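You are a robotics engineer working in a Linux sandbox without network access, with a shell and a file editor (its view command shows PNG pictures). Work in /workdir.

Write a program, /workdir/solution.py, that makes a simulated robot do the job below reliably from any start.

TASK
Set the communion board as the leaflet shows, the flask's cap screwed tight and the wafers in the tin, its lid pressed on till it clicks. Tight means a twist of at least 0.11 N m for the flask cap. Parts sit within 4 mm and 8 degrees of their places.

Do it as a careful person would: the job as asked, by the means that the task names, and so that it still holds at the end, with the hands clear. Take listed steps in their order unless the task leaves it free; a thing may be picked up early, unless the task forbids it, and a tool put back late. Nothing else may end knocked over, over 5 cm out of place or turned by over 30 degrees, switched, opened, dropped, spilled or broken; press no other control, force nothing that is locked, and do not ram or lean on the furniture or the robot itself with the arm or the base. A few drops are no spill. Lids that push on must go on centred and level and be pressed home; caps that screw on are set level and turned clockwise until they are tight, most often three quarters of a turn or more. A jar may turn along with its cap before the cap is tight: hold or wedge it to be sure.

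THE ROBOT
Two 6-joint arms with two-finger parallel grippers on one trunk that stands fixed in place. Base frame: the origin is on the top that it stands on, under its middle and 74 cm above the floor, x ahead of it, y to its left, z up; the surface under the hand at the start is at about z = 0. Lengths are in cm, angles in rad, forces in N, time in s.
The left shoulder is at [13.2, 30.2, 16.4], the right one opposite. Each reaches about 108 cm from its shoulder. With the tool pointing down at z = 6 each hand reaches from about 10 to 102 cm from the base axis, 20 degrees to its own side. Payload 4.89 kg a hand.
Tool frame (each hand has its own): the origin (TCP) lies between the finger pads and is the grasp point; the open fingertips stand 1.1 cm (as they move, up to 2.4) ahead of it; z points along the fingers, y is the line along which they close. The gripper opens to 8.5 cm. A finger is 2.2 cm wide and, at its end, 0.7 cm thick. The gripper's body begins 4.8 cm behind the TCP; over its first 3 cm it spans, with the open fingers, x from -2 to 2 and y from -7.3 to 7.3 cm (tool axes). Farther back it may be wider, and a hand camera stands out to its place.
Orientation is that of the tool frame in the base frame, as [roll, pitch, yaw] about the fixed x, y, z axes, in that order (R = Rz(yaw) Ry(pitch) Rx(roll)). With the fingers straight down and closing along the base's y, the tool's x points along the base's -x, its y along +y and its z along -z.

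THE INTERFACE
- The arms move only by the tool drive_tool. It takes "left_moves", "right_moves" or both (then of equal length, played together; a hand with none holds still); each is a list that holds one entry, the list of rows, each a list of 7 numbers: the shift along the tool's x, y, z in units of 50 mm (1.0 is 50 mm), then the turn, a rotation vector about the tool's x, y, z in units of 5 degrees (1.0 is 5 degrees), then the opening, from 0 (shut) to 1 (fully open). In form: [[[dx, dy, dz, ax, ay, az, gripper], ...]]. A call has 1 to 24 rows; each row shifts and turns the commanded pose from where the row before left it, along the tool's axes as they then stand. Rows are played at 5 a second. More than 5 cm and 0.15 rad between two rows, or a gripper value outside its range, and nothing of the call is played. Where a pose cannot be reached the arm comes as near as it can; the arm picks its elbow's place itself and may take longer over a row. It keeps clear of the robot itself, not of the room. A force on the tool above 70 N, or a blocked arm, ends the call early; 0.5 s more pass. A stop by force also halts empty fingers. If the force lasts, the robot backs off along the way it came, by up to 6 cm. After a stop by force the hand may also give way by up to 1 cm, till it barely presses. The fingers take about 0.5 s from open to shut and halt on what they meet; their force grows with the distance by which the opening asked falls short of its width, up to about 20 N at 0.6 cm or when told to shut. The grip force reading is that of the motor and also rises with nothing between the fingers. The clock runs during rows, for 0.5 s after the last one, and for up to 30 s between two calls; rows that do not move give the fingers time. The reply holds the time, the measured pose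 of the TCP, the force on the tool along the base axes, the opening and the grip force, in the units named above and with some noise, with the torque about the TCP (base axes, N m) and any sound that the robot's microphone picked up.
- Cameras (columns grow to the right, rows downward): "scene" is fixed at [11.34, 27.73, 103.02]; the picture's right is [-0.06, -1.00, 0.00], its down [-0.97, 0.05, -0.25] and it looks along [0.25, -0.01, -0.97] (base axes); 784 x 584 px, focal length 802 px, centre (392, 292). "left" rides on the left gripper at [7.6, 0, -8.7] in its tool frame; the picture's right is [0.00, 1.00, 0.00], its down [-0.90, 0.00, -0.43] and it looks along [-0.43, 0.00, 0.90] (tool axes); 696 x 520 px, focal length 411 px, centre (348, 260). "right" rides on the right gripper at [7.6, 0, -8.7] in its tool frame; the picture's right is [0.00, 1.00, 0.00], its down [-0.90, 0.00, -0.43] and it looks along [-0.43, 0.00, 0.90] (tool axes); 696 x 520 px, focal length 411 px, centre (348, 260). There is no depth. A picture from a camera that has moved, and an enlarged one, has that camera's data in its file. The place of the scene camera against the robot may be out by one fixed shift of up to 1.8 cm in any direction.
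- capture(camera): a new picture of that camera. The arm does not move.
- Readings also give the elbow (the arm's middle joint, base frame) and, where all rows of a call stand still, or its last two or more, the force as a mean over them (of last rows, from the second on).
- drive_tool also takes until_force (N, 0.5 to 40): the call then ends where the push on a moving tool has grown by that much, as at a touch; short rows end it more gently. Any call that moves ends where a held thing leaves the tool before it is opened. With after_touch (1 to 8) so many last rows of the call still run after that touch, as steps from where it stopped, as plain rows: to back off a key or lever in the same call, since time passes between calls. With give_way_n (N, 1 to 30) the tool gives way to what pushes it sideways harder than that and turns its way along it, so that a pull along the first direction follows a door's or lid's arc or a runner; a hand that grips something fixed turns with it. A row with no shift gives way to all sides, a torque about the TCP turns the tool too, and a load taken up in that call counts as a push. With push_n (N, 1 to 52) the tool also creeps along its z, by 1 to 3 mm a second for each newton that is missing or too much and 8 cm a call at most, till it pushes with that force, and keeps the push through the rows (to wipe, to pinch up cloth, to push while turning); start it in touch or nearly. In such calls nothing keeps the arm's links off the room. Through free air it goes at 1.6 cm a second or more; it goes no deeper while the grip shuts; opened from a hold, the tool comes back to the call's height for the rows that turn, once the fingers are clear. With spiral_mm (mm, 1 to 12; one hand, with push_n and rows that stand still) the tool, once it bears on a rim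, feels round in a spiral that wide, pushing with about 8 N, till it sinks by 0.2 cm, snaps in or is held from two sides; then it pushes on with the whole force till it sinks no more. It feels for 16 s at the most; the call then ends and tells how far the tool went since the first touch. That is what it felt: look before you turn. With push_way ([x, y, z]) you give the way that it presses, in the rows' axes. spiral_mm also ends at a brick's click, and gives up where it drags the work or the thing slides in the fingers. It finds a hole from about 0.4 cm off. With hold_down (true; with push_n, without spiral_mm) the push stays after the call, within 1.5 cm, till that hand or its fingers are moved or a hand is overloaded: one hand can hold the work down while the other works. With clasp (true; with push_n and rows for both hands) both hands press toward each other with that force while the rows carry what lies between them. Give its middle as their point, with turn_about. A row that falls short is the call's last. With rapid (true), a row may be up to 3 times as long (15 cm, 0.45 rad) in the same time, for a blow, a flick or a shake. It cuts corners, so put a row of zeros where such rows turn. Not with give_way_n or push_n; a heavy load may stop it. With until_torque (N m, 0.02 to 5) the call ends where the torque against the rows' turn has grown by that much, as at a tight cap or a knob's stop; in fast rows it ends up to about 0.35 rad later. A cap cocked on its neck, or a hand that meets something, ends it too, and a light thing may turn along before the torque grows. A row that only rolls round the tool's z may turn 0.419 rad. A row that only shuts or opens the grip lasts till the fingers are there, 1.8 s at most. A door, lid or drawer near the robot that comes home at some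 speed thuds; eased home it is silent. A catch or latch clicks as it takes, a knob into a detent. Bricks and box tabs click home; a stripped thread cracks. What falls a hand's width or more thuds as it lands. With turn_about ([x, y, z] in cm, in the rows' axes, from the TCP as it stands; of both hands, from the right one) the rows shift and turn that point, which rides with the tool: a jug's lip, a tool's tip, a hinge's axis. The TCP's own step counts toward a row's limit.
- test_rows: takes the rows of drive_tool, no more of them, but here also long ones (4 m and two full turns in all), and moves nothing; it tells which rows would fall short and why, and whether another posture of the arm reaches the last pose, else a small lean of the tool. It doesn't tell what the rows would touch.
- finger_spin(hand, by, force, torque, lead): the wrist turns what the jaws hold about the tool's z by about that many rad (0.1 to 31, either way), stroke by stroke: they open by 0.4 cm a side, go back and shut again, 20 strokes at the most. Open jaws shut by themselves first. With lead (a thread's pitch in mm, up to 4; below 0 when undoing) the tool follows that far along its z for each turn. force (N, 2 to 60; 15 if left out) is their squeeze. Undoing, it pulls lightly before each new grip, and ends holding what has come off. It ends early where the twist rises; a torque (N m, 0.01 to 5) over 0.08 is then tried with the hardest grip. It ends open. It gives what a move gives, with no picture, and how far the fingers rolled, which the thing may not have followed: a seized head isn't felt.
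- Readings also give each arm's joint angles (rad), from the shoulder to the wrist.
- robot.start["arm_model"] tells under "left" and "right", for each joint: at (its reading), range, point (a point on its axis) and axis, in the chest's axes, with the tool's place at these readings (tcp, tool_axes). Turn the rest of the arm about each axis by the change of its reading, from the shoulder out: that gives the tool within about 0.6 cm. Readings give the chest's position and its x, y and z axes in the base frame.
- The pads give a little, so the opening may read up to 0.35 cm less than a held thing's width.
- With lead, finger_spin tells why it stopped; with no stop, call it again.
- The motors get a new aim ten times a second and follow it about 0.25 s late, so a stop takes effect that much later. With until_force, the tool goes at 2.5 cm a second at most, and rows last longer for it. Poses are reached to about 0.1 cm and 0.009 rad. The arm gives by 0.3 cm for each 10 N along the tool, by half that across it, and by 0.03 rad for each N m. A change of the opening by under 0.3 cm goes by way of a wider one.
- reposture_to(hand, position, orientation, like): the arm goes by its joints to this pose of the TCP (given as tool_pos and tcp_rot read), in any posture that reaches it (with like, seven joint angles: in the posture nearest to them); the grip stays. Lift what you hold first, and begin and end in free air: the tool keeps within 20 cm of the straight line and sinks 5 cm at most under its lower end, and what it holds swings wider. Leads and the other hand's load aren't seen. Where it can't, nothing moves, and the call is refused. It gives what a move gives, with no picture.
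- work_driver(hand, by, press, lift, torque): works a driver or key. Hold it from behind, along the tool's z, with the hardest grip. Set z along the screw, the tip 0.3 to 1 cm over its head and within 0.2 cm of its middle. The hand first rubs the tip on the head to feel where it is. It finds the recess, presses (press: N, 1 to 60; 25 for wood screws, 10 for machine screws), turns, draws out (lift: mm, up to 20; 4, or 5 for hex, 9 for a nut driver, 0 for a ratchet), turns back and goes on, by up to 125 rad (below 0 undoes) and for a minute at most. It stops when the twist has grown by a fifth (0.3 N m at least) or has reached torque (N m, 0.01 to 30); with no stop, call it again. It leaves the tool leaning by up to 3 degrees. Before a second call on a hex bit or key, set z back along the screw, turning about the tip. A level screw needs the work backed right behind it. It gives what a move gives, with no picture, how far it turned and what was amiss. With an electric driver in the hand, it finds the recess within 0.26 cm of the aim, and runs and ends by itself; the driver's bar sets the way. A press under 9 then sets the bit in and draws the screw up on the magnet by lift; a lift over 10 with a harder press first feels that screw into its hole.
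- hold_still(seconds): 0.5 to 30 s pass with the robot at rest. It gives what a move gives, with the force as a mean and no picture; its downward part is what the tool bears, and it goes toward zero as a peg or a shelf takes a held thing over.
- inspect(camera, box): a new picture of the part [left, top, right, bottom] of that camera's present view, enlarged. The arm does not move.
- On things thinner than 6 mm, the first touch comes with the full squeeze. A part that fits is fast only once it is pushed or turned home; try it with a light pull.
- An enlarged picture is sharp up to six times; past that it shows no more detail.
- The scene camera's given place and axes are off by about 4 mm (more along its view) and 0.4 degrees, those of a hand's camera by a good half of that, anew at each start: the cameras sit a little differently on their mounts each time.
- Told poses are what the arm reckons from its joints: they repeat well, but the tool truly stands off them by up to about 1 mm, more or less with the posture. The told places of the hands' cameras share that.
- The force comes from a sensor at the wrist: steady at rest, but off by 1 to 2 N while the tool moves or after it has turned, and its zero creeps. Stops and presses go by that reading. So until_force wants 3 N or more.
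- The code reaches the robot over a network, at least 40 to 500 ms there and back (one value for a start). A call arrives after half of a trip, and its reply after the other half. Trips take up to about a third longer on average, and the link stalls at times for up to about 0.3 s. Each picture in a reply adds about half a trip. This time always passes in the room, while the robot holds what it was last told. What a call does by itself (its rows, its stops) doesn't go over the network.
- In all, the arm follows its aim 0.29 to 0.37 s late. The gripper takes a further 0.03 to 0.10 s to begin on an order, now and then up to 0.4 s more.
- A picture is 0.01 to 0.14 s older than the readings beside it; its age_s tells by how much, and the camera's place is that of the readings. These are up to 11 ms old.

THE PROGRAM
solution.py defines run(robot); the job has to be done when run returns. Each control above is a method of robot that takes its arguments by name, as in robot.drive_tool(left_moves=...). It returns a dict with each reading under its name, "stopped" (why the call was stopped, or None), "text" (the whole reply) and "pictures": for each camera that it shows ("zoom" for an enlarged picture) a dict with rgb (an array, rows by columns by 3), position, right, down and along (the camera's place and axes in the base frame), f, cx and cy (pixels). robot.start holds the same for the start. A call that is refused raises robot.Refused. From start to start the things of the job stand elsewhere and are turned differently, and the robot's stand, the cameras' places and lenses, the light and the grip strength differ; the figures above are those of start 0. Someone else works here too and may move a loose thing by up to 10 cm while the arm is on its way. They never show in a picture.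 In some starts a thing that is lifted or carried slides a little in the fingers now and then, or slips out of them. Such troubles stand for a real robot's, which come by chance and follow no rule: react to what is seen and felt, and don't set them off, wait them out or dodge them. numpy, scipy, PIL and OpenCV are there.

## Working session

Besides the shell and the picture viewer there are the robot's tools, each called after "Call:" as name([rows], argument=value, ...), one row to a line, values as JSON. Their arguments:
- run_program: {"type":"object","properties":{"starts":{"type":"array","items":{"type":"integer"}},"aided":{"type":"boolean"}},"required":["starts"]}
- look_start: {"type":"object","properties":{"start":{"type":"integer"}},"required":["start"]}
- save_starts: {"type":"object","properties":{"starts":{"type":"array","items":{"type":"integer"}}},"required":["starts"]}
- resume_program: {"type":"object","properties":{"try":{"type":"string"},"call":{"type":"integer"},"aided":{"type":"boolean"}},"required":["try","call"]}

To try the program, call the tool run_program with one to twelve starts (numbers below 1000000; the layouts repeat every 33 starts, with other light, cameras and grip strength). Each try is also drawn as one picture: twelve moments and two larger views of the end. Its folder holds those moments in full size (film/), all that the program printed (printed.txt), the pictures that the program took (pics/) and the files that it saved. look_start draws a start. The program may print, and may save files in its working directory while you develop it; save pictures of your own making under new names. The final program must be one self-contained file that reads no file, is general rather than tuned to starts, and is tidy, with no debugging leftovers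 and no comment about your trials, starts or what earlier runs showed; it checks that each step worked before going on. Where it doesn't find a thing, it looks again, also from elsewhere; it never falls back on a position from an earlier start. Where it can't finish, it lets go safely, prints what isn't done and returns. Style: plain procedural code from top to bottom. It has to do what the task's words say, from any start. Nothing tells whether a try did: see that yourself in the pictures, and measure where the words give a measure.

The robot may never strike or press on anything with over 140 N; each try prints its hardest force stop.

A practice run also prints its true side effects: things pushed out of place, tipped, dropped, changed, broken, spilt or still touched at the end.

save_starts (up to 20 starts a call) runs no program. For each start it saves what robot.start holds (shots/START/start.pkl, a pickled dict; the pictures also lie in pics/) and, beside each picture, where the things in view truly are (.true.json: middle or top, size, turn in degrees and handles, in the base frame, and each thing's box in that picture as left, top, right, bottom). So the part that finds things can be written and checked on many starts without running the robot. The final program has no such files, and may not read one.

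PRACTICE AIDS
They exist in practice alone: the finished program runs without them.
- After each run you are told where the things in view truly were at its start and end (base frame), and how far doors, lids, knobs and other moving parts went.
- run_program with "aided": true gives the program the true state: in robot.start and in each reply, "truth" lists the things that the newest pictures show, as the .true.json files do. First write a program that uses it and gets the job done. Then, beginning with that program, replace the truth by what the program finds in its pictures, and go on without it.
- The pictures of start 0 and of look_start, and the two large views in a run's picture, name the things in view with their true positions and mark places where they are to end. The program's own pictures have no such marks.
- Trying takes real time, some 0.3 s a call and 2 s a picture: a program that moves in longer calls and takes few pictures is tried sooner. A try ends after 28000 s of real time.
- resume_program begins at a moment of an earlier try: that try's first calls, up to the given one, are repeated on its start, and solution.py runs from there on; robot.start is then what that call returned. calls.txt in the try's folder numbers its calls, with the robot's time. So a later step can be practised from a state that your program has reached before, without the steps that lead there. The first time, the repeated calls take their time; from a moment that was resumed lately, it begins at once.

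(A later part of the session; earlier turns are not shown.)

```bash
cd /workdir && cat src/7_job.py
```

```text
# ---------------------------------------------------------------- picking up and setting down

def seat_goal(cell, step):
    """A part's place on the board.  Covers are put on with the hand upright."""
    kind, _, _, rim = step
    pose = seated_part(cell, step, None)["pose"]
    return {"step": step, "poses": turns_of(kind, pose), "costs": 0.0, "rim": rim, "lift": rim - pose[2] + HOVER,
            "ledge": 0.0 if kind in COVERS else rim, "tilts": (-0.1, 0.1) if kind in COVERS else (-0.6, 1.1)}


def table_goal(cell, kind, near, tilt=0.0):
    """Free places on the table, not far off, where the right hand has room to take a part again by its top end."""
    spots = ground_grid(*WORK_AREA, 2.0, 0).reshape(-1, 3)
    balls = np.column_stack([spots + 2.5 * UP, np.full(len(spots), radius_of(kind))])[:, None]
    room = np.minimum(thing_gaps(cell["things"], balls).min(0), clutter_gap(cell, balls - [0, 0, 2.5, 0]) - 1)
    left, right, way = (np.linalg.norm(spots[:, :2] - point[:2], axis=1) for point in (*cell["base"].values(), near))
    free = (room > 1.5) & (left > 22) & (right > 35) & (right < EASY_REACH)
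    costs = np.where(free, 0.06 * way + 0.6 * (5 - room), np.inf)
    poses, prices = [], []
    while len(poses) < 6 and np.isfinite(costs.min()):
        spot = spots[costs.argmin()]
        poses.append([resting(kind, *spot, yaw, tilt) for yaw in np.arange(0, 2 * np.pi, np.pi / 8)])
        prices += [costs.min()] * len(poses[-1])
        costs[np.linalg.norm(spots - spot, axis=1) < 7] = np.inf
    if not poses:
        raise Setback("there is no free place on the table")
    poses = np.concatenate(poses)
    beyond = carried(poses, np.array([[0, 0, height_of(kind) + 7, 4]])) + [0, 0, 4, 0]
    room = np.minimum(thing_gaps(cell["things"], beyond).min(0), clutter_gap(cell, beyond))
    return {"step": None, "poses": poses, "costs": prices + 0.8 * (5 - room), "lift": 1.2, "ledge": 0.0,
            "tilts": (-0.8, 1.6)}


def close_on(cell, hand, kind, grasp, room):
    """Feel down round a part and grip it.  If that fails, the hand opens and goes back up."""
    width, trouble = GRIP[kind][0], f"the fingers met something on the way down to the {kind}"
    if not move(cell, hand, grasp, step=0.5, until_force=6):
        move_exactly(cell, hand, grasp)
        set_gap(cell, hand, GENTLE_GAP.get(kind, 0))
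        if is_holding(cell, hand) and abs(finger_gap(cell, hand) - width) < 0.35:
            return
        set_gap(cell, hand, width + room)
        trouble = f"the fingers did not close on the {kind}"
    move(cell, hand, raised(grasp, 4.0))
    raise Setback(trouble)


def pick_up(cell, thing, plan):
    """Take a last look at a part, grip it and lift it.  A second try at the same spot will prefer another grip."""
    hand, kind, hold = plan["hand"], thing["kind"], plan["hold"]
    lift = look_lift(kind, thing["pose"], plan["pick"])
    cell["gap"][hand] = GRIP[kind][0] + GRIP_ROOM
    go_to(cell, hand, raised(plan["pick"], lift), plan["park"])
    before = thing["pose"]
    check_surroundings(cell, look(cell, hand), thing)
    change = (thing["pose"] - before) * [1, 1, 1, len(turns_of(kind, before)) <= 2, 0]
    if np.linalg.norm(change[:2]) > 0.6:
        raise Setback(f"the {kind} has shifted")
    grasp = unwound(cell, hand, hand_for(part_at(plan["pick"], hold) + change, hold))[0]
    cell["shunned"][hand].append(grasp)
    if not robot_agrees(cell, hand, steps_to(hand_pose(cell, hand), grasp, 1.0)):
        raise Setback(f"the {hand} hand cannot get down to the {kind}")
    move(cell, hand, raised(grasp, lift - 1.5))
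    cell["handled"] = True
    try:
        close_on(cell, hand, kind, grasp, GRIP_ROOM)
    except Setback:
        lose(cell, thing, upset=True)
        raise
    cell["things"] = others_than(cell, thing)
    short = (grasp - hand_pose(cell, hand))[:3] @ axes_of(grasp)
    cell["load"][hand] = {"kind": kind, "hold": hold + [short[0], 0, short[2], 0, 0]}
    check_hold(cell, hand, look(cell, hand), GRIPPED)
    if move(cell, hand, raised(grasp, 1.0), step=0.5, rest=0):
        raise Setback(f"the {kind} could not be lifted")


def likeliest_hold(view, here, load, prices):
    """How well a held part can be made to match the picture, and its pose in the hand at that.

    Only edges count: from so close, polished metal takes on the colour of what is under it.
    """
    kind, contact, guesses = load["kind"], np.array([0, 0, -GRIP[load["kind"]][1], 0, 0]), []
    slides = 0.05 * np.array(list(product(range(-14, 15), range(-3, 4), range(-32, 4))))
    for swing in 0.06 * np.arange(-12, 13):
        costs = abs(slides) @ prices[:3] + abs(swing) * prices[3]
        shifts, costs = slides[costs < 0.18] @ axes_of(here * [1, 1, 1, 1, 0]).T, costs[costs < 0.18]
        if len(shifts):
            pivot = hand_for(load["hold"], contact) + [0, 0, 0, 0, swing]
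            scores = likeness([view], kind, part_at(here, part_at(pivot, contact)), shifts, any_colour=True)[0] - costs
            guesses.append((scores.max(), *pivot[:3] + shifts[scores.argmax()] @ axes_of(here), *pivot[3:]))
    score, *pivot = max(guesses)
    return score, part_at(np.array(pivot), contact)


def check_hold(cell, hand, view, prices):
    """Measure how the part sits in the fingers."""
    load, here = cell["load"][hand], hand_pose(cell, hand)
    score, hold = likeliest_hold(view, here, load, prices)
    if score < 0.7 * max(load.setdefault("score", score), KIT[load["kind"]]["match"]):
        other_score, other = likeliest_hold(view, here, load, UPSET)
        score, hold = (other_score, other) if other_score > score + 0.05 else (score, hold)
    if score < 0.2:
        raise Setback(f"the {load['kind']} does not sit properly in the fingers")
    load["hold"] = hold


def carry_to(cell, hand, goal):
    """Take the held part to above the best of its goal's poses that there is a way to.  Returns that pose's index."""
    kind, hold = cell["load"][hand]["kind"], cell["load"][hand]["hold"]
    poses, costs, gap, lift = landing_station(cell, hand, kind, landing_poses(kind, hold, goal), goal)
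    for _ in range(4):
        if not (choice := choose(cell, hand, [(poses, costs, gap, lift)])):
            break
        above = raised(poses[choice[2][0]], goal["lift"])
        if route := find_route(cell, hand, above):
            travel(cell, hand, above, route)
            return choice[2][0]
        costs[abs(wrap(poses[:, 3] - above[3])) < 0.7] = np.inf
    raise Setback(f"there is no way to set the {kind} down")


def line_up(cell, hand, goal):
    """Bring the held part just above its goal, by what the camera shows of both.  Returns the hand's landing pose."""
    load, index = cell["load"][hand], carry_to(cell, hand, goal)
    kind = load["kind"]
    for _ in range(6):
        view = look(cell, hand)
        check_hold(cell, hand, view, CARRIED)
        if goal["step"]:
            held = {"kind": kind, "pose": part_at(hand_pose(cell, hand), load["hold"])}
            pose, matches, _ = recognise(cell, view, cell["board"], [held])
            set_board(cell, pose) if matches else relocate_board(cell)
            goal = seat_goal(cell, goal["step"])
            if not matches:
                index = carry_to(cell, hand, goal)
                continue
        landing = unwound(cell, hand, landing_poses(kind, load["hold"], goal)[index])[0]
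        error = raised(landing, goal["lift"]) - hand_pose(cell, hand)
        if np.linalg.norm(error[:3]) < 0.3 and abs(error[4]) < 0.05:
            move_exactly(cell, hand, raised(landing, goal["lift"] - 0.6))
            return landing
        move_exactly(cell, hand, raised(landing, goal["lift"]))
    raise Setback(f"the {kind} could not be lined up")


def lower(cell, hand, goal):
    """Ease the held part down into its place.  If it bears on the rim instead, see how it sits and feel it in."""
    load = cell["load"][hand]
    enough = 0.25 if load["kind"] in COVERS else 1.0
    for tried in range(4):
        landing = line_up(cell, hand, goal)
        touched = move(cell, hand, raised(landing, -0.2), step=0.15, until_force=4)
        if touched and goal["step"] and 0.3 < depth_in(cell, hand, goal) < enough:
            touched = move(cell, hand, raised(landing, -0.2), step=0.15, until_force=6)
        if tried and touched and depth_in(cell, hand, goal) < enough and is_holding(cell, hand):
            down = -UP @ hand_frame(cell, hand)[1] @ TOOL_TO_HAND
            play(cell, hand, rest=8, push_n=5, spiral_mm=3, push_way=down.tolist())
        if not is_holding(cell, hand):
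            raise Setback(f"the {load['kind']} slipped out of the fingers")
        if not touched or not goal["step"] or depth_in(cell, hand, goal) > enough:
            return
        rise = np.clip(depth_in(cell, hand, goal), -1, 1) * UP
        load["hold"] = load["hold"] + [*rise @ hand_frame(cell, hand)[1], 0, 0]
        move_exactly(cell, hand, raised(landing, goal["lift"] + 0.5))
        check_hold(cell, hand, look(cell, hand), BUMPED)
    raise Setback(f"the {load['kind']} did not go into place")


def depth_in(cell, hand, goal):
    """How far the held part's foot has gone down past the rim."""
    return goal["rim"] - part_at(hand_pose(cell, hand), cell["load"][hand]["hold"])[2]


def draw_back(cell, hand, thing):
    """Raise the fingers till they are clear of a part's top."""
    here = hand_pose(cell, hand)
    goal = raised(here, max(look_lift(thing["kind"], thing["pose"], here), 0))
    if move(cell, hand, goal, step=1.5, rest=2):
        move(cell, hand, goal, step=1.5, rest=2)


def let_go(cell, hand):
    """Open the fingers and draw them up.  Returns the part as a loose thing."""
    load = cell["load"].pop(hand)
    thing = {"kind": load["kind"], "pose": part_at(hand_pose(cell, hand), load["hold"])}
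    cell["things"].append(thing)
    set_gap(cell, hand, GRIP[thing["kind"]][0] + RELEASE_ROOM)
    draw_back(cell, hand, thing)
    return thing


def set_aside(cell, hand, goal):
    lower(cell, hand, goal)
    thing = let_go(cell, hand)
    thing["pose"][[2, 4]] = goal["poses"][0, [2, 4]]
    thing["set aside at"] = goal["poses"][0, 4]


# ---------------------------------------------------------------- the cap and the lid

def roll_room(cell, hand):
    """How far the upright hand can turn from here, clockwise and the other way."""
    here, gap, room = hand_pose(cell, hand), GRIP["cap"][0] + RELEASE_ROOM, []
    for way in (-1, 1):
        poses = here + np.outer(np.arange(0.1, 6, 0.1), [0, 0, 0, way, 0])
        things = [thing for thing in cell["things"] if thing["kind"] not in ("flask", "cap")]
        clear = thing_gaps(things, moving_balls(cell, hand, poses, gap)).min(0) > 0.5
        clear &= self_clearance(cell, hand, poses, gap, hand_pose(cell, OTHER[hand])) > SELF_MARGIN
        room.append(max(0.1 * np.cumprod(clear).sum() - 0.15, 0))
    return room


def roll_rows(angle, step):
    """Rows that turn the hand clockwise about its own axis."""
    count = int(abs(angle) / step) + 1
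    return [[0, 0, 0, 0, 0, np.degrees(angle / count) / 5]] * count


def run_down(cell, hand, cap, least):
    """Turn the cap clockwise, stroke by stroke, till it sinks no more.  A light push keeps the flask still."""
    width, seat, turned = GRIP["cap"][0], seat_pose(cell, cap["step"]), 0.0
    while turned < least + 2.5:
        set_gap(cell, hand, width + RELEASE_ROOM)
        play(cell, hand, roll_rows(-roll_room(cell, hand)[1], 0.4))
        grip = hand_for(cap["pose"], hold_for("cap", 0.0, []))
        grip[3] = hand_pose(cell, hand)[3]
        close_on(cell, hand, "cap", grip, RELEASE_ROOM)
        stroke = roll_room(cell, hand)[0] / (2 * np.pi)
        play(cell, hand, rest=3, push_n=7)
        height = hand_pose(cell, hand)[2]
        play(cell, hand, roll_rows(2 * np.pi * stroke, 0.25), push_n=7)
        sank = height - hand_pose(cell, hand)[2]
        turned += max(stroke, 0.1)
        cap["pose"][2] = max(cap["pose"][2] - THREAD_PITCH * stroke, seat[2])
        if turned > least and sank < 0.5 * THREAD_PITCH * stroke:
            break
    set_gap(cell, hand, width + RELEASE_ROOM)
    draw_back(cell, hand, cap)


def touch_top(cell, hand, cover, gap):
    """Set the fingertips on the middle of a cover."""
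    pose = raised(cover["pose"], height_of(cover["kind"]) + tip_ahead(gap))
    pose[3], cell["gap"][hand] = hand_pose(cell, hand)[3], gap
    move(cell, hand, raised(pose, 1.2), step=0.5)
    move_exactly(cell, hand, raised(pose, 0.8))
    if not move(cell, hand, raised(pose, -0.5), step=0.12, until_force=4):
        raise Setback(f"the {cover['kind']} is not under the fingers")


def tighten(cell, hand, cap):
    """Wedge the flask down in its recess by pressing on the cap, and turn.  Returns whether the cap bore the twist."""
    clockwise, back = roll_room(cell, hand)
    play(cell, hand, roll_rows(-np.clip(1.2 - clockwise, 0, back), 0.4))
    touch_top(cell, hand, cap, 1.0)
    play(cell, hand, rest=6, push_n=45)
    stopped = play(cell, hand, roll_rows(min(0.95, clockwise + back), 0.04), push_n=45, until_torque=TIGHT)
    play(cell, hand, [[0, 0, -0.1, 0, 0, 0]] * 5)
    draw_back(cell, hand, cap)
    return "torque" in (stopped or "")


def screw_tight(cell, hand, cap):
    for least in (2.5, 0.5, 0.5):
        run_down(cell, hand, cap, least)
        if tighten(cell, hand, cap):
            return
    raise Setback("the cap does not come tight")


def press_home(cell, hand, lid):
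    """Press the lid with the fingertips and listen for its click."""
    for force in (25, 45):
        touch_top(cell, hand, lid, 2.5)
        play(cell, hand, rest=6, push_n=force)
        play(cell, hand, [[0, 0, -0.1, 0, 0, 0]] * 5)
        draw_back(cell, hand, lid)
        if "snap" in cell["heard"] or "click" in cell["heard"]:
            return
    raise Setback("the lid did not click")


def fasten(cell, cover):
    """Screw or press a cover that has been set on, with the hand upright over it."""
    kind, hand = cover["kind"], cover["set by"]
    poses = hand_for(turns_of(kind, cover["pose"]), hold_for(kind, 0.0, []))
    lift, cell["gap"][hand] = look_lift(kind, cover["pose"], poses), GRIP[kind][0] + RELEASE_ROOM
    if np.linalg.norm(hand_pose(cell, hand)[:3] - raised(poses[0], lift)[:3]) > 1:
        go_to_best(cell, hand, poses, lift=lift)
        if not is_seated(cell, look(cell, hand), cover):
            raise Setback(f"the {kind} does not sit in its place")
    (screw_tight if kind == "cap" else press_home)(cell, hand, cover)
    cover["fast"] = True


# ---------------------------------------------------------------- the job

def recast(thing, kind):
    """Take a cross that stands upright as its other kind.  Returns whether the thing was one."""
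    fits = {thing["kind"], kind} == {"cross", "flat cross"} and abs(thing["pose"][4]) < 0.1
    if fits:
        thing.update(kind=kind, pose=thing["pose"] * [1, 1, 1, 1, 0] + [0, 0, 0, np.pi / 2, 0])
    return fits


def plan_aside(cell, thing, tilt=0.0, limit=np.inf):
    """A trip to a free place on the table, unless the part has just been set down like that.

    As a last resort the cross is gripped by the ends of its bar.
    """
    if thing.get("set aside at") == tilt:
        return None
    plan = plan_trip(cell, thing, table_goal(cell, thing["kind"], thing["pose"], tilt), limit)
    if plan is None and limit == np.inf and recast(thing, "flat cross"):
        return plan_aside(cell, thing)
    return plan


def plan_step(cell, step):
    """The next trip toward a step: straight to the board, else by way of the table, else to make room."""
    kind, best, limit = step[0], None, np.inf
    parts = loose_parts(cell, kind)
    for thing in loose_parts(cell):
        recast(thing, "cross")
    for thing in parts:
        if thing["kind"] == kind and (plan := plan_trip(cell, thing, seat_goal(cell, step), limit)):
            best, limit = (thing, plan), plan["cost"]
    for thing in parts:
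        if limit > DETOUR + 1 and (plan := plan_aside(cell, thing, limit=limit - DETOUR)):
            best, limit = (thing, plan), plan["cost"] + DETOUR
    if best:
        return best
    for thing in parts:
        if abs(thing["pose"][4]) > 0.5 and (plan := plan_aside(cell, thing, LYING[thing["kind"]])):
            return thing, plan
    places = np.array([parts[0]["pose"][:2], seat_pose(cell, step)[:2], cell["base"]["left"][:2]])
    neighbours = [(np.linalg.norm(places - thing["pose"][:2], axis=1).min() - 1.5 * height_of(thing["kind"]), thing)
                  for thing in loose_parts(cell)]
    for apart, thing in sorted(neighbours, key=lambda entry: entry[0]):
        if apart < 9 and (plan := plan_aside(cell, thing)):
            return thing, plan
    lose(cell, parts[0])
    raise Setback(f"no hand can get at the {kind}")


def make_trip(cell, step):
    """Carry one part: the step's own to its place, where it is then seen to sit, or any out of the way."""
    chart_clutter(cell)
    thing, plan = plan_step(cell, step)
    hand = plan["hand"]
    if hand not in cell["mount"]:
        calibrate(cell, hand)
        return
    pick_up(cell, thing, plan)
    if not plan["goal"]["step"]:
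        set_aside(cell, hand, plan["goal"])
        return
    cell["heard"] = ""
    lower(cell, hand, seat_goal(cell, step))
    thing = let_go(cell, hand)
    thing.update(seated_part(cell, step, hand))
    if not is_seated(cell, look(cell, hand), thing):
        raise Setback(f"the {step[0]} did not show in place")


def find_lost(cell):
    if "last place" in cell:
        with suppress(Setback):
            search(cell, missing_kinds(cell))


def gather(cell):
    """While the left arm is still free to swing, it brings over the parts that the right one can hardly reach."""
    find_lost(cell)
    if "left" not in cell["mount"]:
        calibrate(cell, "left")
    for thing in loose_parts(cell):
        far = np.linalg.norm(thing["pose"][:2] - cell["base"]["right"][:2]) > EASY_REACH + 4
        if far and (plan := plan_aside(cell, thing)):
            pick_up(cell, thing, plan)
            set_aside(cell, plan["hand"], plan["goal"])


def do_step(cell, step):
    find_lost(cell)
    while not part_of(cell, step):
        make_trip(cell, step) if loose_parts(cell, step[0]) else search(cell, [step[0]])
    if not part_of(cell, step)["fast"]:
        cell["handled"] = True
        fasten(cell, part_of(cell, step))
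    cell["handled"] = False


def recover(cell):
    """After a setback, stand whatever is still held on the table, and find out what has been dropped or upset."""
    for hand, load in list(cell["load"].items()):
        for _ in range(3):
            if hand in cell["load"] and is_holding(cell, hand):
                with suppress(Setback):
                    set_aside(cell, hand, table_goal(cell, load["kind"], hand_pose(cell, hand)))
        if hand in cell["load"]:
            if is_holding(cell, hand):
                move(cell, hand, hand_pose(cell, hand) * [1, 1, 0, 1, 1], step=0.3, until_force=4)
            lose(cell, let_go(cell, hand), upset=True)
    if cell.pop("handled", False):
        check_board(cell)


def attempt(cell, action, *arguments):
    """Carry an action out, or tidy up after its setback.  Returns whether it worked."""
    try:
        action(cell, *arguments)
        return True
    except Setback as setback:
        print(f"Setback: {setback}.")
        with suppress(Setback):
            recover(cell)
        return False


def withdraw(cell):
    hand = cell["worker"]
    for _, place in parking_places(cell, hand):
        with suppress(Setback):
            return travel(cell, hand, place)


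def run(robot):
    start = robot.start
    cell = {"robot": robot, "reading": start, "heard": "", "worker": "right", "load": {}, "mount": {}, "greens": {},
            "things": [], "views": [], "seen": set(), "fallen": set(), "doubted": set(),
            "gap": dict.fromkeys(SIDE, WIDE_OPEN), "shunned": {hand: [] for hand in SIDE},
            "base": {hand: np.add(start["arm_model"][hand]["point"][0], start["chest position"]) for hand in SIDE},
            "clutter": np.full(ground_grid(*WORK_AREA, 1.0, 0).shape[:2], CLUTTER_TOP)}
    cell["first heading"] = heading_of(cell, "left")
    if not any(attempt(cell, survey) for _ in range(3)):
        print("Nothing is done: the board was not found.")
        return
    if missing_kinds(cell):
        attempt(cell, search, missing_kinds(cell))
    if bars_left_arm(cell):
        any(attempt(cell, gather) for _ in range(4))
    tries_left = {step[1]: TRIES for step in STEPS}
    for _ in range(3):
        while steps := [step for step in open_steps(cell) if tries_left[step[1]]]:
            if not attempt(cell, do_step, steps[0]):
                tries_left[steps[0][1]] -= 1
        undone = open_steps(cell)
        if attempt(cell, check_board) and open_steps(cell) == undone:
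            break
    withdraw(cell)
    undone = ", ".join(step[0] for step in open_steps(cell))
    print(f"Not done: {undone}." if undone else "The board is set.")
```

```bash
cd /workdir && cat src/1_head.py src/4_see.py
```

```text
"""Set the communion board in the leaflet's order: flask, cap, tin, wafers, lid, cross, plate, cups.

Lengths are in cm and angles in rad.  A pose is [x, y, z, yaw, tilt]: the frame is turned by yaw
about the vertical and then leans by tilt about its own y axis, so that y stays level.  A part's
frame sits under its foot with z along its axis.  A hand's frame sits at the TCP with z pointing
back up the fingers and y along the line on which they close.  All that is known about the work
cell is kept in one dict, `cell`.
"""
from contextlib import suppress
from functools import lru_cache
from itertools import product

import cv2
import numpy as np
from scipy import ndimage
from scipy.spatial.transform import Rotation

# ---------------------------------------------------------------- the robot

SIDE = {"left": 1, "right": -1}
OTHER = {"left": "right", "right": "left"}
UP = np.array([0.0, 0.0, 1.0])
TOOL_TO_HAND = np.diag([-1.0, 1.0, -1.0])
UPPER_ARM, FOREARM, WRIST_OFFSET, WRIST_LINK, TOOL_LENGTH = 42.5, 39.2, 13.4, 10.0, 24.2
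WIDE_OPEN = 8.5
ROLL_LIMIT, HEADING_LIMIT = 2.95, 2.94
# The headings at which an idle arm may wait, each with what it costs in room for the other.
PARKS = {"left": [(2.88, 0.0), (2.3, 0.8), (0.2, 2.5)], "right": [(0.0, 0.0)]}
SELF_MARGIN, CRUISE, EASY_REACH = 3.0, 16, 80
WORK_AREA = (np.array([-10.0, -22.0]), np.array([72.0, 80.0]))
CLUTTER_TOP = 28
# The trunk as capsules: one end, other end, radius.
TRUNK = [((0, 0, 0), (0, 0, 12), 3.5), ((-8, 0, 16), (3, 0, 16), 1.5), ((0, 0, 17), (-16, 0, 70), 1.5),
         ((-18, 0, 72), (-10, 0, 76), 8.0)]

# Hand poses from which the camera looks the table over; then further ones, with the hand and the other arm's heading.
OVERVIEW = [(49, -7, 32, 1.57, 0), (30, -9, 32, 1.57, 0), (16, 8, 32, 1.57, 0), (28, 20, 32, 1.57, 0),
            (30, 33, 31, 2.0, -0.15), (40, 30, 31, 3.14, 0), (48, 26, 31, 1.57, -0.15)]
LOOKOUTS = [("right", (28, 26, 31, 1.9, 0), 2.88), ("right", (30, 35, 31, 2.3, -0.15), 2.88),
            ("right", (34, 42, 28, 2.6, -0.2), 2.88), ("right", (16, 18, 31, 1.57, 0), 2.88),
            ("right", (34, 30, 24, 2.0, -0.3), 0.2), ("right", (30, 38, 24, 2.3, -0.3), 0.2),
            ("left", (36, 52, 32, 0, 0), 0), ("left", (54, 50, 32, 0, 0), 0), ("left", (36, 46, 32, -2.2, 0), 0),
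            ("left", (38, 34, 32, -2.6, 0), 0), ("left", (30, 58, 32, -1.6, 0), 0),
            ("right", (22, 14, 31, 3.14, 0), 2.88), ("right", (36, -8, 32, -1.57, 0), 2.88)]

# ---------------------------------------------------------------- the kit

BOARD_TOP, RECESS_FLOOR, CHAMFER = 2.4, 0.8, 0.12
# Round recesses in the board's frame: u, v, radius at the top.  The cross has a square one: u, v, half sizes.
CUP_PLACES = [(-8.4, -4.2), (-2.8, -4.2), (2.8, -4.2), (8.4, -4.2)]
ROUND_RECESSES = [(-9.2, 3.0, 1.97), (1.6, 3.0, 1.77), (8.8, 3.0, 2.47)] + [(u, v, 1.52) for u, v in CUP_PLACES]
SQUARE_RECESS = (-4.2, 3.0, 1.36, 1.05)

# cones: bottom, top, radius at each.  boxes: bottom, top, half sizes.  rings: lines on the surface, radius and height.
KIT = {
    "board": {"colour": "wood", "match": 0.5, "boxes": [(0, BOARD_TOP, 12.5, 6.75)]},
    "flask": {"colour": "red", "match": 0.3, "lying match": 0.33,
              "cones": [(0, 5.1, 1.78, 1.78), (5.1, 6.6, 1.78, 0.95), (6.6, 7.8, 0.95, 0.95)], "rings": [(0.6, 7.8)]},
    "cap": {"colour": "gold", "match": 0.6, "cones": [(0, 1.6, 1.35, 1.29)]},
    "tin": {"colour": "silver", "match": 0.45,
            "cones": [(0, 2.05, 2.27, 2.27), (2.05, 2.45, 2.55, 2.55), (2.45, 3.0, 2.3, 2.3)], "rings": [(2.0, 3.0)]},
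    "wafers": {"colour": "cream", "match": 0.4, "cones": [(0, 3.3, 1.7, 1.7)]},
    "lid": {"colour": "gold", "match": 0.5, "cones": [(0, 1.8, 2.62, 2.54)]},
    "plate": {"colour": "silver", "match": 0.55,
              "cones": [(0, 2.4, 1.6, 1.6), (2.4, 3.3, 2.9, 2.9)], "rings": [(2.7, 3.3)]},
    "cross": {"colour": "gold", "match": 0.4,
              "boxes": [(0, 2.0, 1.2, 0.9), (7.2, 8.2, 2.2, 0.3), (2.0, 10.5, 0.5, 0.3)]},
    # The cross with its frame a quarter turn round, which can tilt till it lies on its face.
    "flat cross": {"colour": "gold", "match": 0.4,
                   "boxes": [(0, 2.0, 0.9, 1.2), (7.2, 8.2, 0.3, 2.2), (2.0, 10.5, 0.3, 0.5)]},
    "cup": {"colour": "silver", "match": 0.33, "cones": [(0, 3.8, 1.2, 1.6)], "rings": [(1.5, 3.8)]},
}
# How each part is gripped: its width there, the height of the contact, and how far behind the fingertips that may lie.
GRIP = {"flask": (3.55, 4.2, 1.8), "cap": (2.69, 1.4, 1.1), "tin": (5.11, 2.3, 1.2), "wafers": (3.4, 3.1, 1.3),
        "lid": (5.23, 1.6, 1.3), "plate": (5.8, 3.1, 1.3), "cross": (0.6, 7.7, 1.9), "flat cross": (4.4, 7.7, 1.9),
        "cup": (3.17, 3.75, 1.5)}
# The opening asked for a part that would crack under the full squeeze.
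GENTLE_GAP = {"wafers": 3.1}
GRIP_ROOM, RELEASE_ROOM, LONGEST_FALL, HOVER = 1.6, 0.9, 0.5, 1.0
# How unlikely it is that a held part has moved along the pads, across them or down, or has swung: as it is gripped,
# after it has been carried, after it has bumped on a rim, and when it no longer looks as it did.
GRIPPED, CARRIED, BUMPED, UPSET = (0.05, 0.3, 5, 5), (0.2, 0.6, 0.09, 1.5), (0.1, 0.6, 1, 0.4), (0.15, 1.5, 0.05, 0.15)
DETOUR, TRIES = 6.0, 7
# The leaflet's steps: the part, its place on the board, the height of its foot there and of the rim it goes past.
STEPS = [("flask", (-9.2, 3.0), RECESS_FLOOR, BOARD_TOP), ("cap", (-9.2, 3.0), 7.4, 8.6),
         ("tin", (8.8, 3.0), RECESS_FLOOR, BOARD_TOP), ("wafers", (8.8, 3.0), 1.25, 3.8), ("lid", (8.8, 3.0), 3.3, 3.8),
         ("plate", (1.6, 3.0), RECESS_FLOOR, BOARD_TOP), ("cross", (-4.2, 3.0), RECESS_FLOOR, BOARD_TOP),
         *[("cup", place, RECESS_FLOOR, BOARD_TOP) for place in CUP_PLACES]]
COVERS = ("cap", "lid")
THREAD_LENGTH, THREAD_PITCH, TIGHT = 0.6, 0.25, 0.18
# The tilt of each part when it has fallen over.
LYING = {"flask": 1.571, "cap": 1.571, "tin": 1.45, "wafers": 1.571, "lid": 1.571, "plate": 1.075, "cross": 1.433,
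         "flat cross": 1.641, "cup": 1.466}

# Each colour is a stretch in (log red/green, log blue/green), taken against the table top's, and a width.
COLOURS = {
    "table": ((-0.06, 0.09), (0.035, -0.06), 0.04),
    "silver": ((0.03, 0.16), (0.13, 0.0), 0.06),
    "cream": ((0.16, -0.08), (0.21, -0.17), 0.045),
    "wood": ((0.33, 0.02), (0.6, -0.32), 0.1),
    "red": ((0.28, 0.07), (1.3, 0.45), 0.13),
    "gold": ((0.12, -0.3), (0.5, -1.8), 0.15),
}


class Setback(Exception):
    """A step did not work out; it may be tried again."""


# ---------------------------------------------------------------- pictures

def robot_balls(cell):
    """The whole robot as it now stands."""
    balls = [beads(a, b, r + 1.5, 16) for a, b, r in TRUNK]
    for hand in SIDE:
        pose = hand_pose(cell, hand)
        balls += [links_of(posture(cell, hand, pose[None]), "column", "shoulder", "upper", "fore", "wrist")[0],
                  carried(pose, hand_balls(finger_gap(cell, hand)))]
    return np.concatenate(balls)


def free_range(cell, view, shape):
    """For each pixel, how far the camera sees before the robot is in the way."""
    rows, columns = np.mgrid[1.5:shape[0]:4, 1.5:shape[1]:4]
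    rays = np.dstack([columns - view["centre"][0], rows - view["centre"][1], np.full(rows.shape, view["f"])])
    rays = np.float32(rays @ view["axes"].T / np.linalg.norm(rays, axis=-1, keepdims=True))
    reach = np.full(rows.shape, 999, np.float32)
    for *centre, radius in robot_balls(cell):
        offset = np.float32(centre - view["position"])
        away = np.linalg.norm(offset)
        if away > radius + 3:
            hit = rays @ offset > np.sqrt(away ** 2 - radius ** 2)
            reach[hit] = np.minimum(reach[hit], away)
    reach = cv2.morphologyEx(reach, cv2.MORPH_OPEN, cv2.getStructuringElement(cv2.MORPH_ELLIPSE, (11, 11)))
    return cv2.resize(reach, shape[::-1], interpolation=cv2.INTER_NEAREST)


def table_tint(cell, camera, tint, bright):
    """The colour in which this camera shows the table top: the commonest green of its pictures so far."""
    red, blue = tint[::3, ::3][bright[::3, ::3]].T
    green = (0.6 * red + 0.4 * blue < -0.05) & (blue < 0.06)
    counts, ticks, _ = np.histogram2d(red[green], blue[green], np.arange(-0.35, 0.15, 0.005))
    cell["greens"][camera] = cell["greens"].get(camera, 0) + ndimage.gaussian_filter(counts, 3)
    return ticks[list(np.unravel_index(cell["greens"][camera].argmax(), counts.shape))] + 0.0025


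def view_of(cell, camera, picture):
    """Work a picture up into what the finders use: colour masks, edges and the camera's place."""
    turn, _, back = np.linalg.svd(np.array([picture["right"], picture["down"], picture["along"]], float).T)
    view = {"camera": camera, "told": (np.array(picture["position"], float), turn @ back), "f": picture["f"],
            "centre": np.array([picture["cx"], picture["cy"]]) - 0.5}
    view = remounted(view, cell["mount"].get(camera, np.zeros(6)))
    rgb = np.asarray(picture["rgb"], np.float32)
    view["range"] = free_range(cell, view, rgb.shape[:2])

    soft = np.log(cv2.GaussianBlur(rgb, (0, 0), 1.2) + 8)
    tint, bright = soft[..., ::2] - soft[..., 1:2], soft.max(-1) > np.log(36)
    red, blue = np.moveaxis(tint - np.float32(table_tint(cell, camera, tint, bright)), -1, 0)
    for name, ((r0, b0), (r1, b1), width) in COLOURS.items():
        share = np.clip(((red - r0) * (r1 - r0) + (blue - b0) * (b1 - b0)) / ((r1 - r0) ** 2 + (b1 - b0) ** 2), 0, 1)
        near = (red - r0 - share * (r1 - r0)) ** 2 + (blue - b0 - share * (b1 - b0)) ** 2 < width ** 2
        view[name] = np.uint8(near & bright)
    washed_out = soft[..., 1] > np.log(223)
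    view["cream"] |= washed_out & (blue > -0.3)
    view["gold"] |= washed_out & (blue < -0.25)

    shade = np.log(cv2.GaussianBlur(rgb, (0, 0), 0.7) + 20)
    view["shade"] = np.dstack([shade.mean(-1), shade[..., 0] - shade[..., 1], 0.7 * (shade[..., 2] - shade[..., 1])])
    gx, gy = (cv2.Sobel(view["shade"], -1, *order, scale=1 / 8) for order in ((1, 0), (0, 1)))
    xx, yy, xy = (cv2.GaussianBlur((a * b).sum(-1), (0, 0), 1.2) for a, b in ((gx, gx), (gy, gy), (gx, gy)))
    view["grain"] = np.dstack([xx - yy, 2 * xy]) / (xx + yy + 0.03 ** 2)[..., None]
    return view


def remounted(view, fix):
    """The same view with the camera shifted and turned a little on its mount."""
    position, axes = view["told"]
    return dict(view, position=position + axes @ fix[:3], axes=axes @ Rotation.from_rotvec(fix[3:]).as_matrix())


def project(view, points):
    seen = (points - view["position"]) @ view["axes"]
    return view["f"] * seen[..., :2] / np.maximum(seen[..., 2:], 0.5) + view["centre"]


def sample(image, pixels):
    """Values of an image at a table of pixels; zero outside it."""
    return cv2.remap(image, np.float32(np.clip(pixels, -9, 9999)), None, cv2.INTER_LINEAR)


def in_sight(view, points):
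    """Which of a table of points lie in the picture and are not hidden by the robot."""
    return sample(view["range"], project(view, points)) > np.linalg.norm(points - view["position"], axis=-1)


# ---------------------------------------------------------------- matching shapes to pictures

def clear_of(view, points, things):
    """Which points are not hidden by these things."""
    sight = view["position"] - points
    rays = points + np.geomspace(0.3, 11, 14)[:, None, None] * sight / np.linalg.norm(sight, axis=1, keepdims=True)
    clear = np.ones(len(points), bool)
    for thing in things:
        clear &= distance_to(thing["kind"], thing["pose"], rays).min(0) > -0.04
    return clear


def outline(view, kind, pose, others=()):
    """The lines of a thing that show in a view: points in its own frame, and their normals in the picture."""
    rows = edges_of(kind)
    sight = (view["position"] - pose[:3]) @ axes_of(pose) - rows[:, :3]
    one, two = (sight * rows[:, 6:9]).sum(1) > 0, (sight * rows[:, 9:12]).sum(1) > 0
    rows = rows[np.where(rows[:, 12] > 0, one | two, one ^ two)]
    rows = rows[clear_of(view, placed(pose, rows[:, :3]), [*others, {"kind": kind, "pose": pose}])]
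    points = placed(pose, rows[:, :3])
    along = project(view, placed(pose, rows[:, :3] + 0.01 * rows[:, 3:6])) - project(view, points)
    return rows[:, :3], along[:, ::-1] * [1, -1] / (np.linalg.norm(along, axis=1, keepdims=True) + 1e-9)


def likeness(views, kind, pose, shifts=np.zeros((1, 3)), others=(), any_colour=False):
    """How well edges and colour agree with a thing at this pose plus each shift, and how well it is in sight."""
    total, weight = np.zeros(len(shifts)), np.zeros(len(shifts))
    core = placed(pose, core_of(kind)) + shifts[:, None]
    for view in views:
        if not in_sight(view, core[::7]).any():
            continue
        points, normals = outline(view, kind, pose, others)
        if len(points) < 8:
            continue
        points = placed(pose, points) + shifts[:, None]
        shown = in_sight(view, points)
        core_shown = in_sight(view, core) & clear_of(view, placed(pose, core_of(kind)), others)
        grain = sample(view["grain"], project(view, points))
        agree = grain[..., 0] * (normals[:, 0] ** 2 - normals[:, 1] ** 2) + grain[..., 1] * 2 * normals.prod(1)
        edges = (agree * shown).sum(1) / (shown.sum(1) + 1)
        colour = (sample(view[KIT[kind]["colour"]], project(view, core)) * core_shown).sum(1) / (core_shown.sum(1) + 1)
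        sharpness = min(1.5, view["f"] / np.linalg.norm(pose[:3] - view["position"]) / 10)
        worth = shown.mean(1) * core_shown.mean(1) * sharpness ** 2
        total += worth * edges * np.clip(colour / 0.6, any_colour, 1)
        weight += worth
    return total / (weight + 0.05), weight


def nearest_edges(view, kind, pose, reach, others):
    """Pair a thing's outline with the edges found within reach (pixels) across it."""
    points, normals = outline(view, kind, pose, others)
    if len(points) == 0:
        return points, normals, normals, np.zeros(0)
    pixels, shown = project(view, placed(pose, points)), in_sight(view, placed(pose, points)[None])[0]
    steps = np.arange(-reach - 1, reach + 1.1, 0.5)
    across = pixels[:, None] + steps[:, None] * normals[:, None]
    shown &= sample(view["range"], across).min(1) > 0
    profile = sum(sample(view["shade"], across + aside * normals[:, None, ::-1] * [1, -1]) for aside in (-1.5, 0, 1.5))
    slope = np.linalg.norm(profile[:, 2:] - profile[:, :-2], axis=-1) / 3
    before, here, after, steps = slope[:, :-2], slope[:, 1:-1], slope[:, 2:], steps[2:-2]
    merit = ((here > before) & (here >= after)) * here ** 2 / (here ** 2 + 0.04 ** 2) * np.exp(-(steps / reach) ** 2)
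    best = np.arange(len(points)), merit.argmax(1)
    offset = (steps + 0.25 * (after - before) / np.maximum(2 * here - before - after, 1e-6))[best]
    keep = shown & (merit[best] > 0.05)
    return points[keep], normals[keep], (pixels + offset[:, None] * normals)[keep], merit[best][keep]


def fit(layout, start, spread, reaches=(6, 4, 2.5, 1.5, 1.5), others=()):
    """Adjust values, each expected within its spread, till outlines lie on the edges in the pictures.

    layout(values) lists (view, kind, pose).
    """
    start, spread = np.array(start, float), np.array(spread, float)
    values = start.copy()
    for reach in reaches:
        pairs = [nearest_edges(view, kind, pose, reach, others) for view, kind, pose in layout(values)]
        merit = np.concatenate([pair[3] for pair in pairs])
        misses = [np.concatenate([((project(view, placed(pose, points)) - found) * normals).sum(1)
                                  for (view, _, pose), (points, normals, found, _) in zip(layout(trial), pairs)])
                  for trial in [values, *(values + 0.01 * np.diag(spread))]]
        slopes, step = (np.array(misses[1:]) - misses[0]) / 0.01, np.zeros(len(values))
        for _ in range(4):
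            weighted = slopes * merit / (1 + ((misses[0] + step @ slopes) / (0.4 * reach)) ** 2) / 4
            step = -np.linalg.solve(weighted @ slopes.T + np.eye(len(values)),
                                    weighted @ misses[0] + (values - start) / spread)
        values = values + step * spread
    return values


def fit_pose(views, kind, pose, spread=(1, 1, 0.001, 0.2, 0.001), **options):
    """Refine a thing's pose; by default it only slides and turns on what it stands on."""
    return fit(lambda values: [(view, kind, values) for view in views], pose, spread, **options)


# ---------------------------------------------------------------- finding things

def ground_grid(low, high, step, z):
    x, y = np.meshgrid(np.arange(low[0], high[0], step), np.arange(low[1], high[1], step), indexing="ij")
    return np.dstack([x, y, np.full(x.shape, z)])


def nearby(reach):
    """Level shifts on a fine grid."""
    return ground_grid((-reach, -reach), (reach + 0.01, reach + 0.01), 1 / 14, 0).reshape(-1, 3)


def share_of(views, colour, points):
    """For a table of points, in what share of the views that see them they show this colour."""
    shown = [in_sight(view, points) for view in views]
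    hits = sum(sample(view[colour], project(view, points)) * seen for view, seen in zip(views, shown))
    return hits / np.maximum(sum(shown), 1)


def find_board(views, others=()):
    """The board's pose and how well it matches."""
    grid = ground_grid(*WORK_AREA, 0.5, BOARD_TOP)
    evidence = np.float32(share_of(views, "wood", grid) - share_of(views, "table", grid))
    patch, guesses = ground_grid((-15, -15), (15.1, 15.1), 0.5, 1.2), []
    for yaw in np.arange(0, np.pi, np.pi / 60):
        stencil = np.clip(0.5 - 2 * distance_to("board", np.array([0, 0, 0, yaw, 0]), patch), 0, 1)
        cover = cv2.filter2D(evidence, -1, np.float32(stencil), borderType=cv2.BORDER_CONSTANT)
        guesses.append((cover.max(), *grid.reshape(-1, 3)[cover.argmax(), :2], yaw))
    _, x, y, yaw = max(guesses)
    poses = [fit_pose(views, "board", [x, y, 0, yaw + turn, 0], reaches=(12, 8, 5, 3, 2), others=others)
             for turn in (0, np.pi)]
    scores = [likeness(views, "board", pose, others=others)[0][0] for pose in poses]
    return poses[np.argmax(scores)], max(scores)


def has_hole(views, kind, pose):
    """Whether a dark spot shows in the middle of a thing's top, as on a nut that is otherwise much like the cap."""
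    disc = [pose[0], pose[1], top_of(kind, pose)] + np.linspace(0.1, 0.8, 8)[:, None, None] * spokes(12)
    shades = [sample(view["shade"], project(view, disc))[..., 0] for view in views if in_sight(view, disc).all()]
    return np.median([np.median(shade[5:]) - shade[:4].min() for shade in shades] or [0]) > 0.35


def candidates(views, kind, ground, tilt=0.0, count=8):
    """The likeliest poses of a part that rests at this tilt over one of these points: (score, weight, pose).

    A lying part scores less if the table shows where its axis should be, as when it is taken end for end.
    """
    upright_round = is_round(kind) and abs(np.sin(tilt)) < 0.01
    yaws = [0.0] if upright_round else np.arange(0, np.pi if tilt == 0 else 2 * np.pi, np.pi / 12)
    probe = 0.9 * height_of(kind) if upright_round else middle_of(kind, resting(kind, 0, 0, tilt=tilt))[2]
    spots = np.concatenate([part[share_of(views, KIT[kind]["colour"], part[None] + probe * UP)[0] > 0.4]
                            for part in np.array_split(ground, len(ground) // 30000 + 1)])
    tiles, guesses = (spots // [6, 6, 1]) @ [1, 100, 10000], []
    for tile in np.unique(tiles):
        group = spots[tiles == tile]
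        for yaw in yaws:
            pose = resting(kind, *group.mean(0), yaw, tilt)
            scores = likeness(views, kind, pose, group - group.mean(0))[0]
            guesses += [(scores[index], group[index], pose + [*(group[index] - group.mean(0)), 0, 0])
                        for index in np.argsort(-scores)[:12] if scores[index] > 0.15]
    taken, found = [], []
    for _, spot, pose in sorted(guesses, key=lambda guess: -guess[0]):
        if len(taken) < count and all(np.linalg.norm(spot - other) > 2 for other in taken):
            taken.append(spot)
            near = [view for view in views if in_sight(view, spot[None, None] + probe * UP)[0, 0]] or views
            pose = fit_pose(near, kind, pose, reaches=(4, 2.5, 1.5))
            score, weight = likeness(views, kind, pose)
            spine = placed(pose, np.outer(np.linspace(0.05, 0.95, 10) * height_of(kind), UP))
            hollow = 0.5 * share_of(views, "table", spine[None]).max() if tilt else 0.0
            found.append((score[0] * (1 - hollow), weight[0], pose))
    return sorted(found, key=lambda entry: -entry[0])
```

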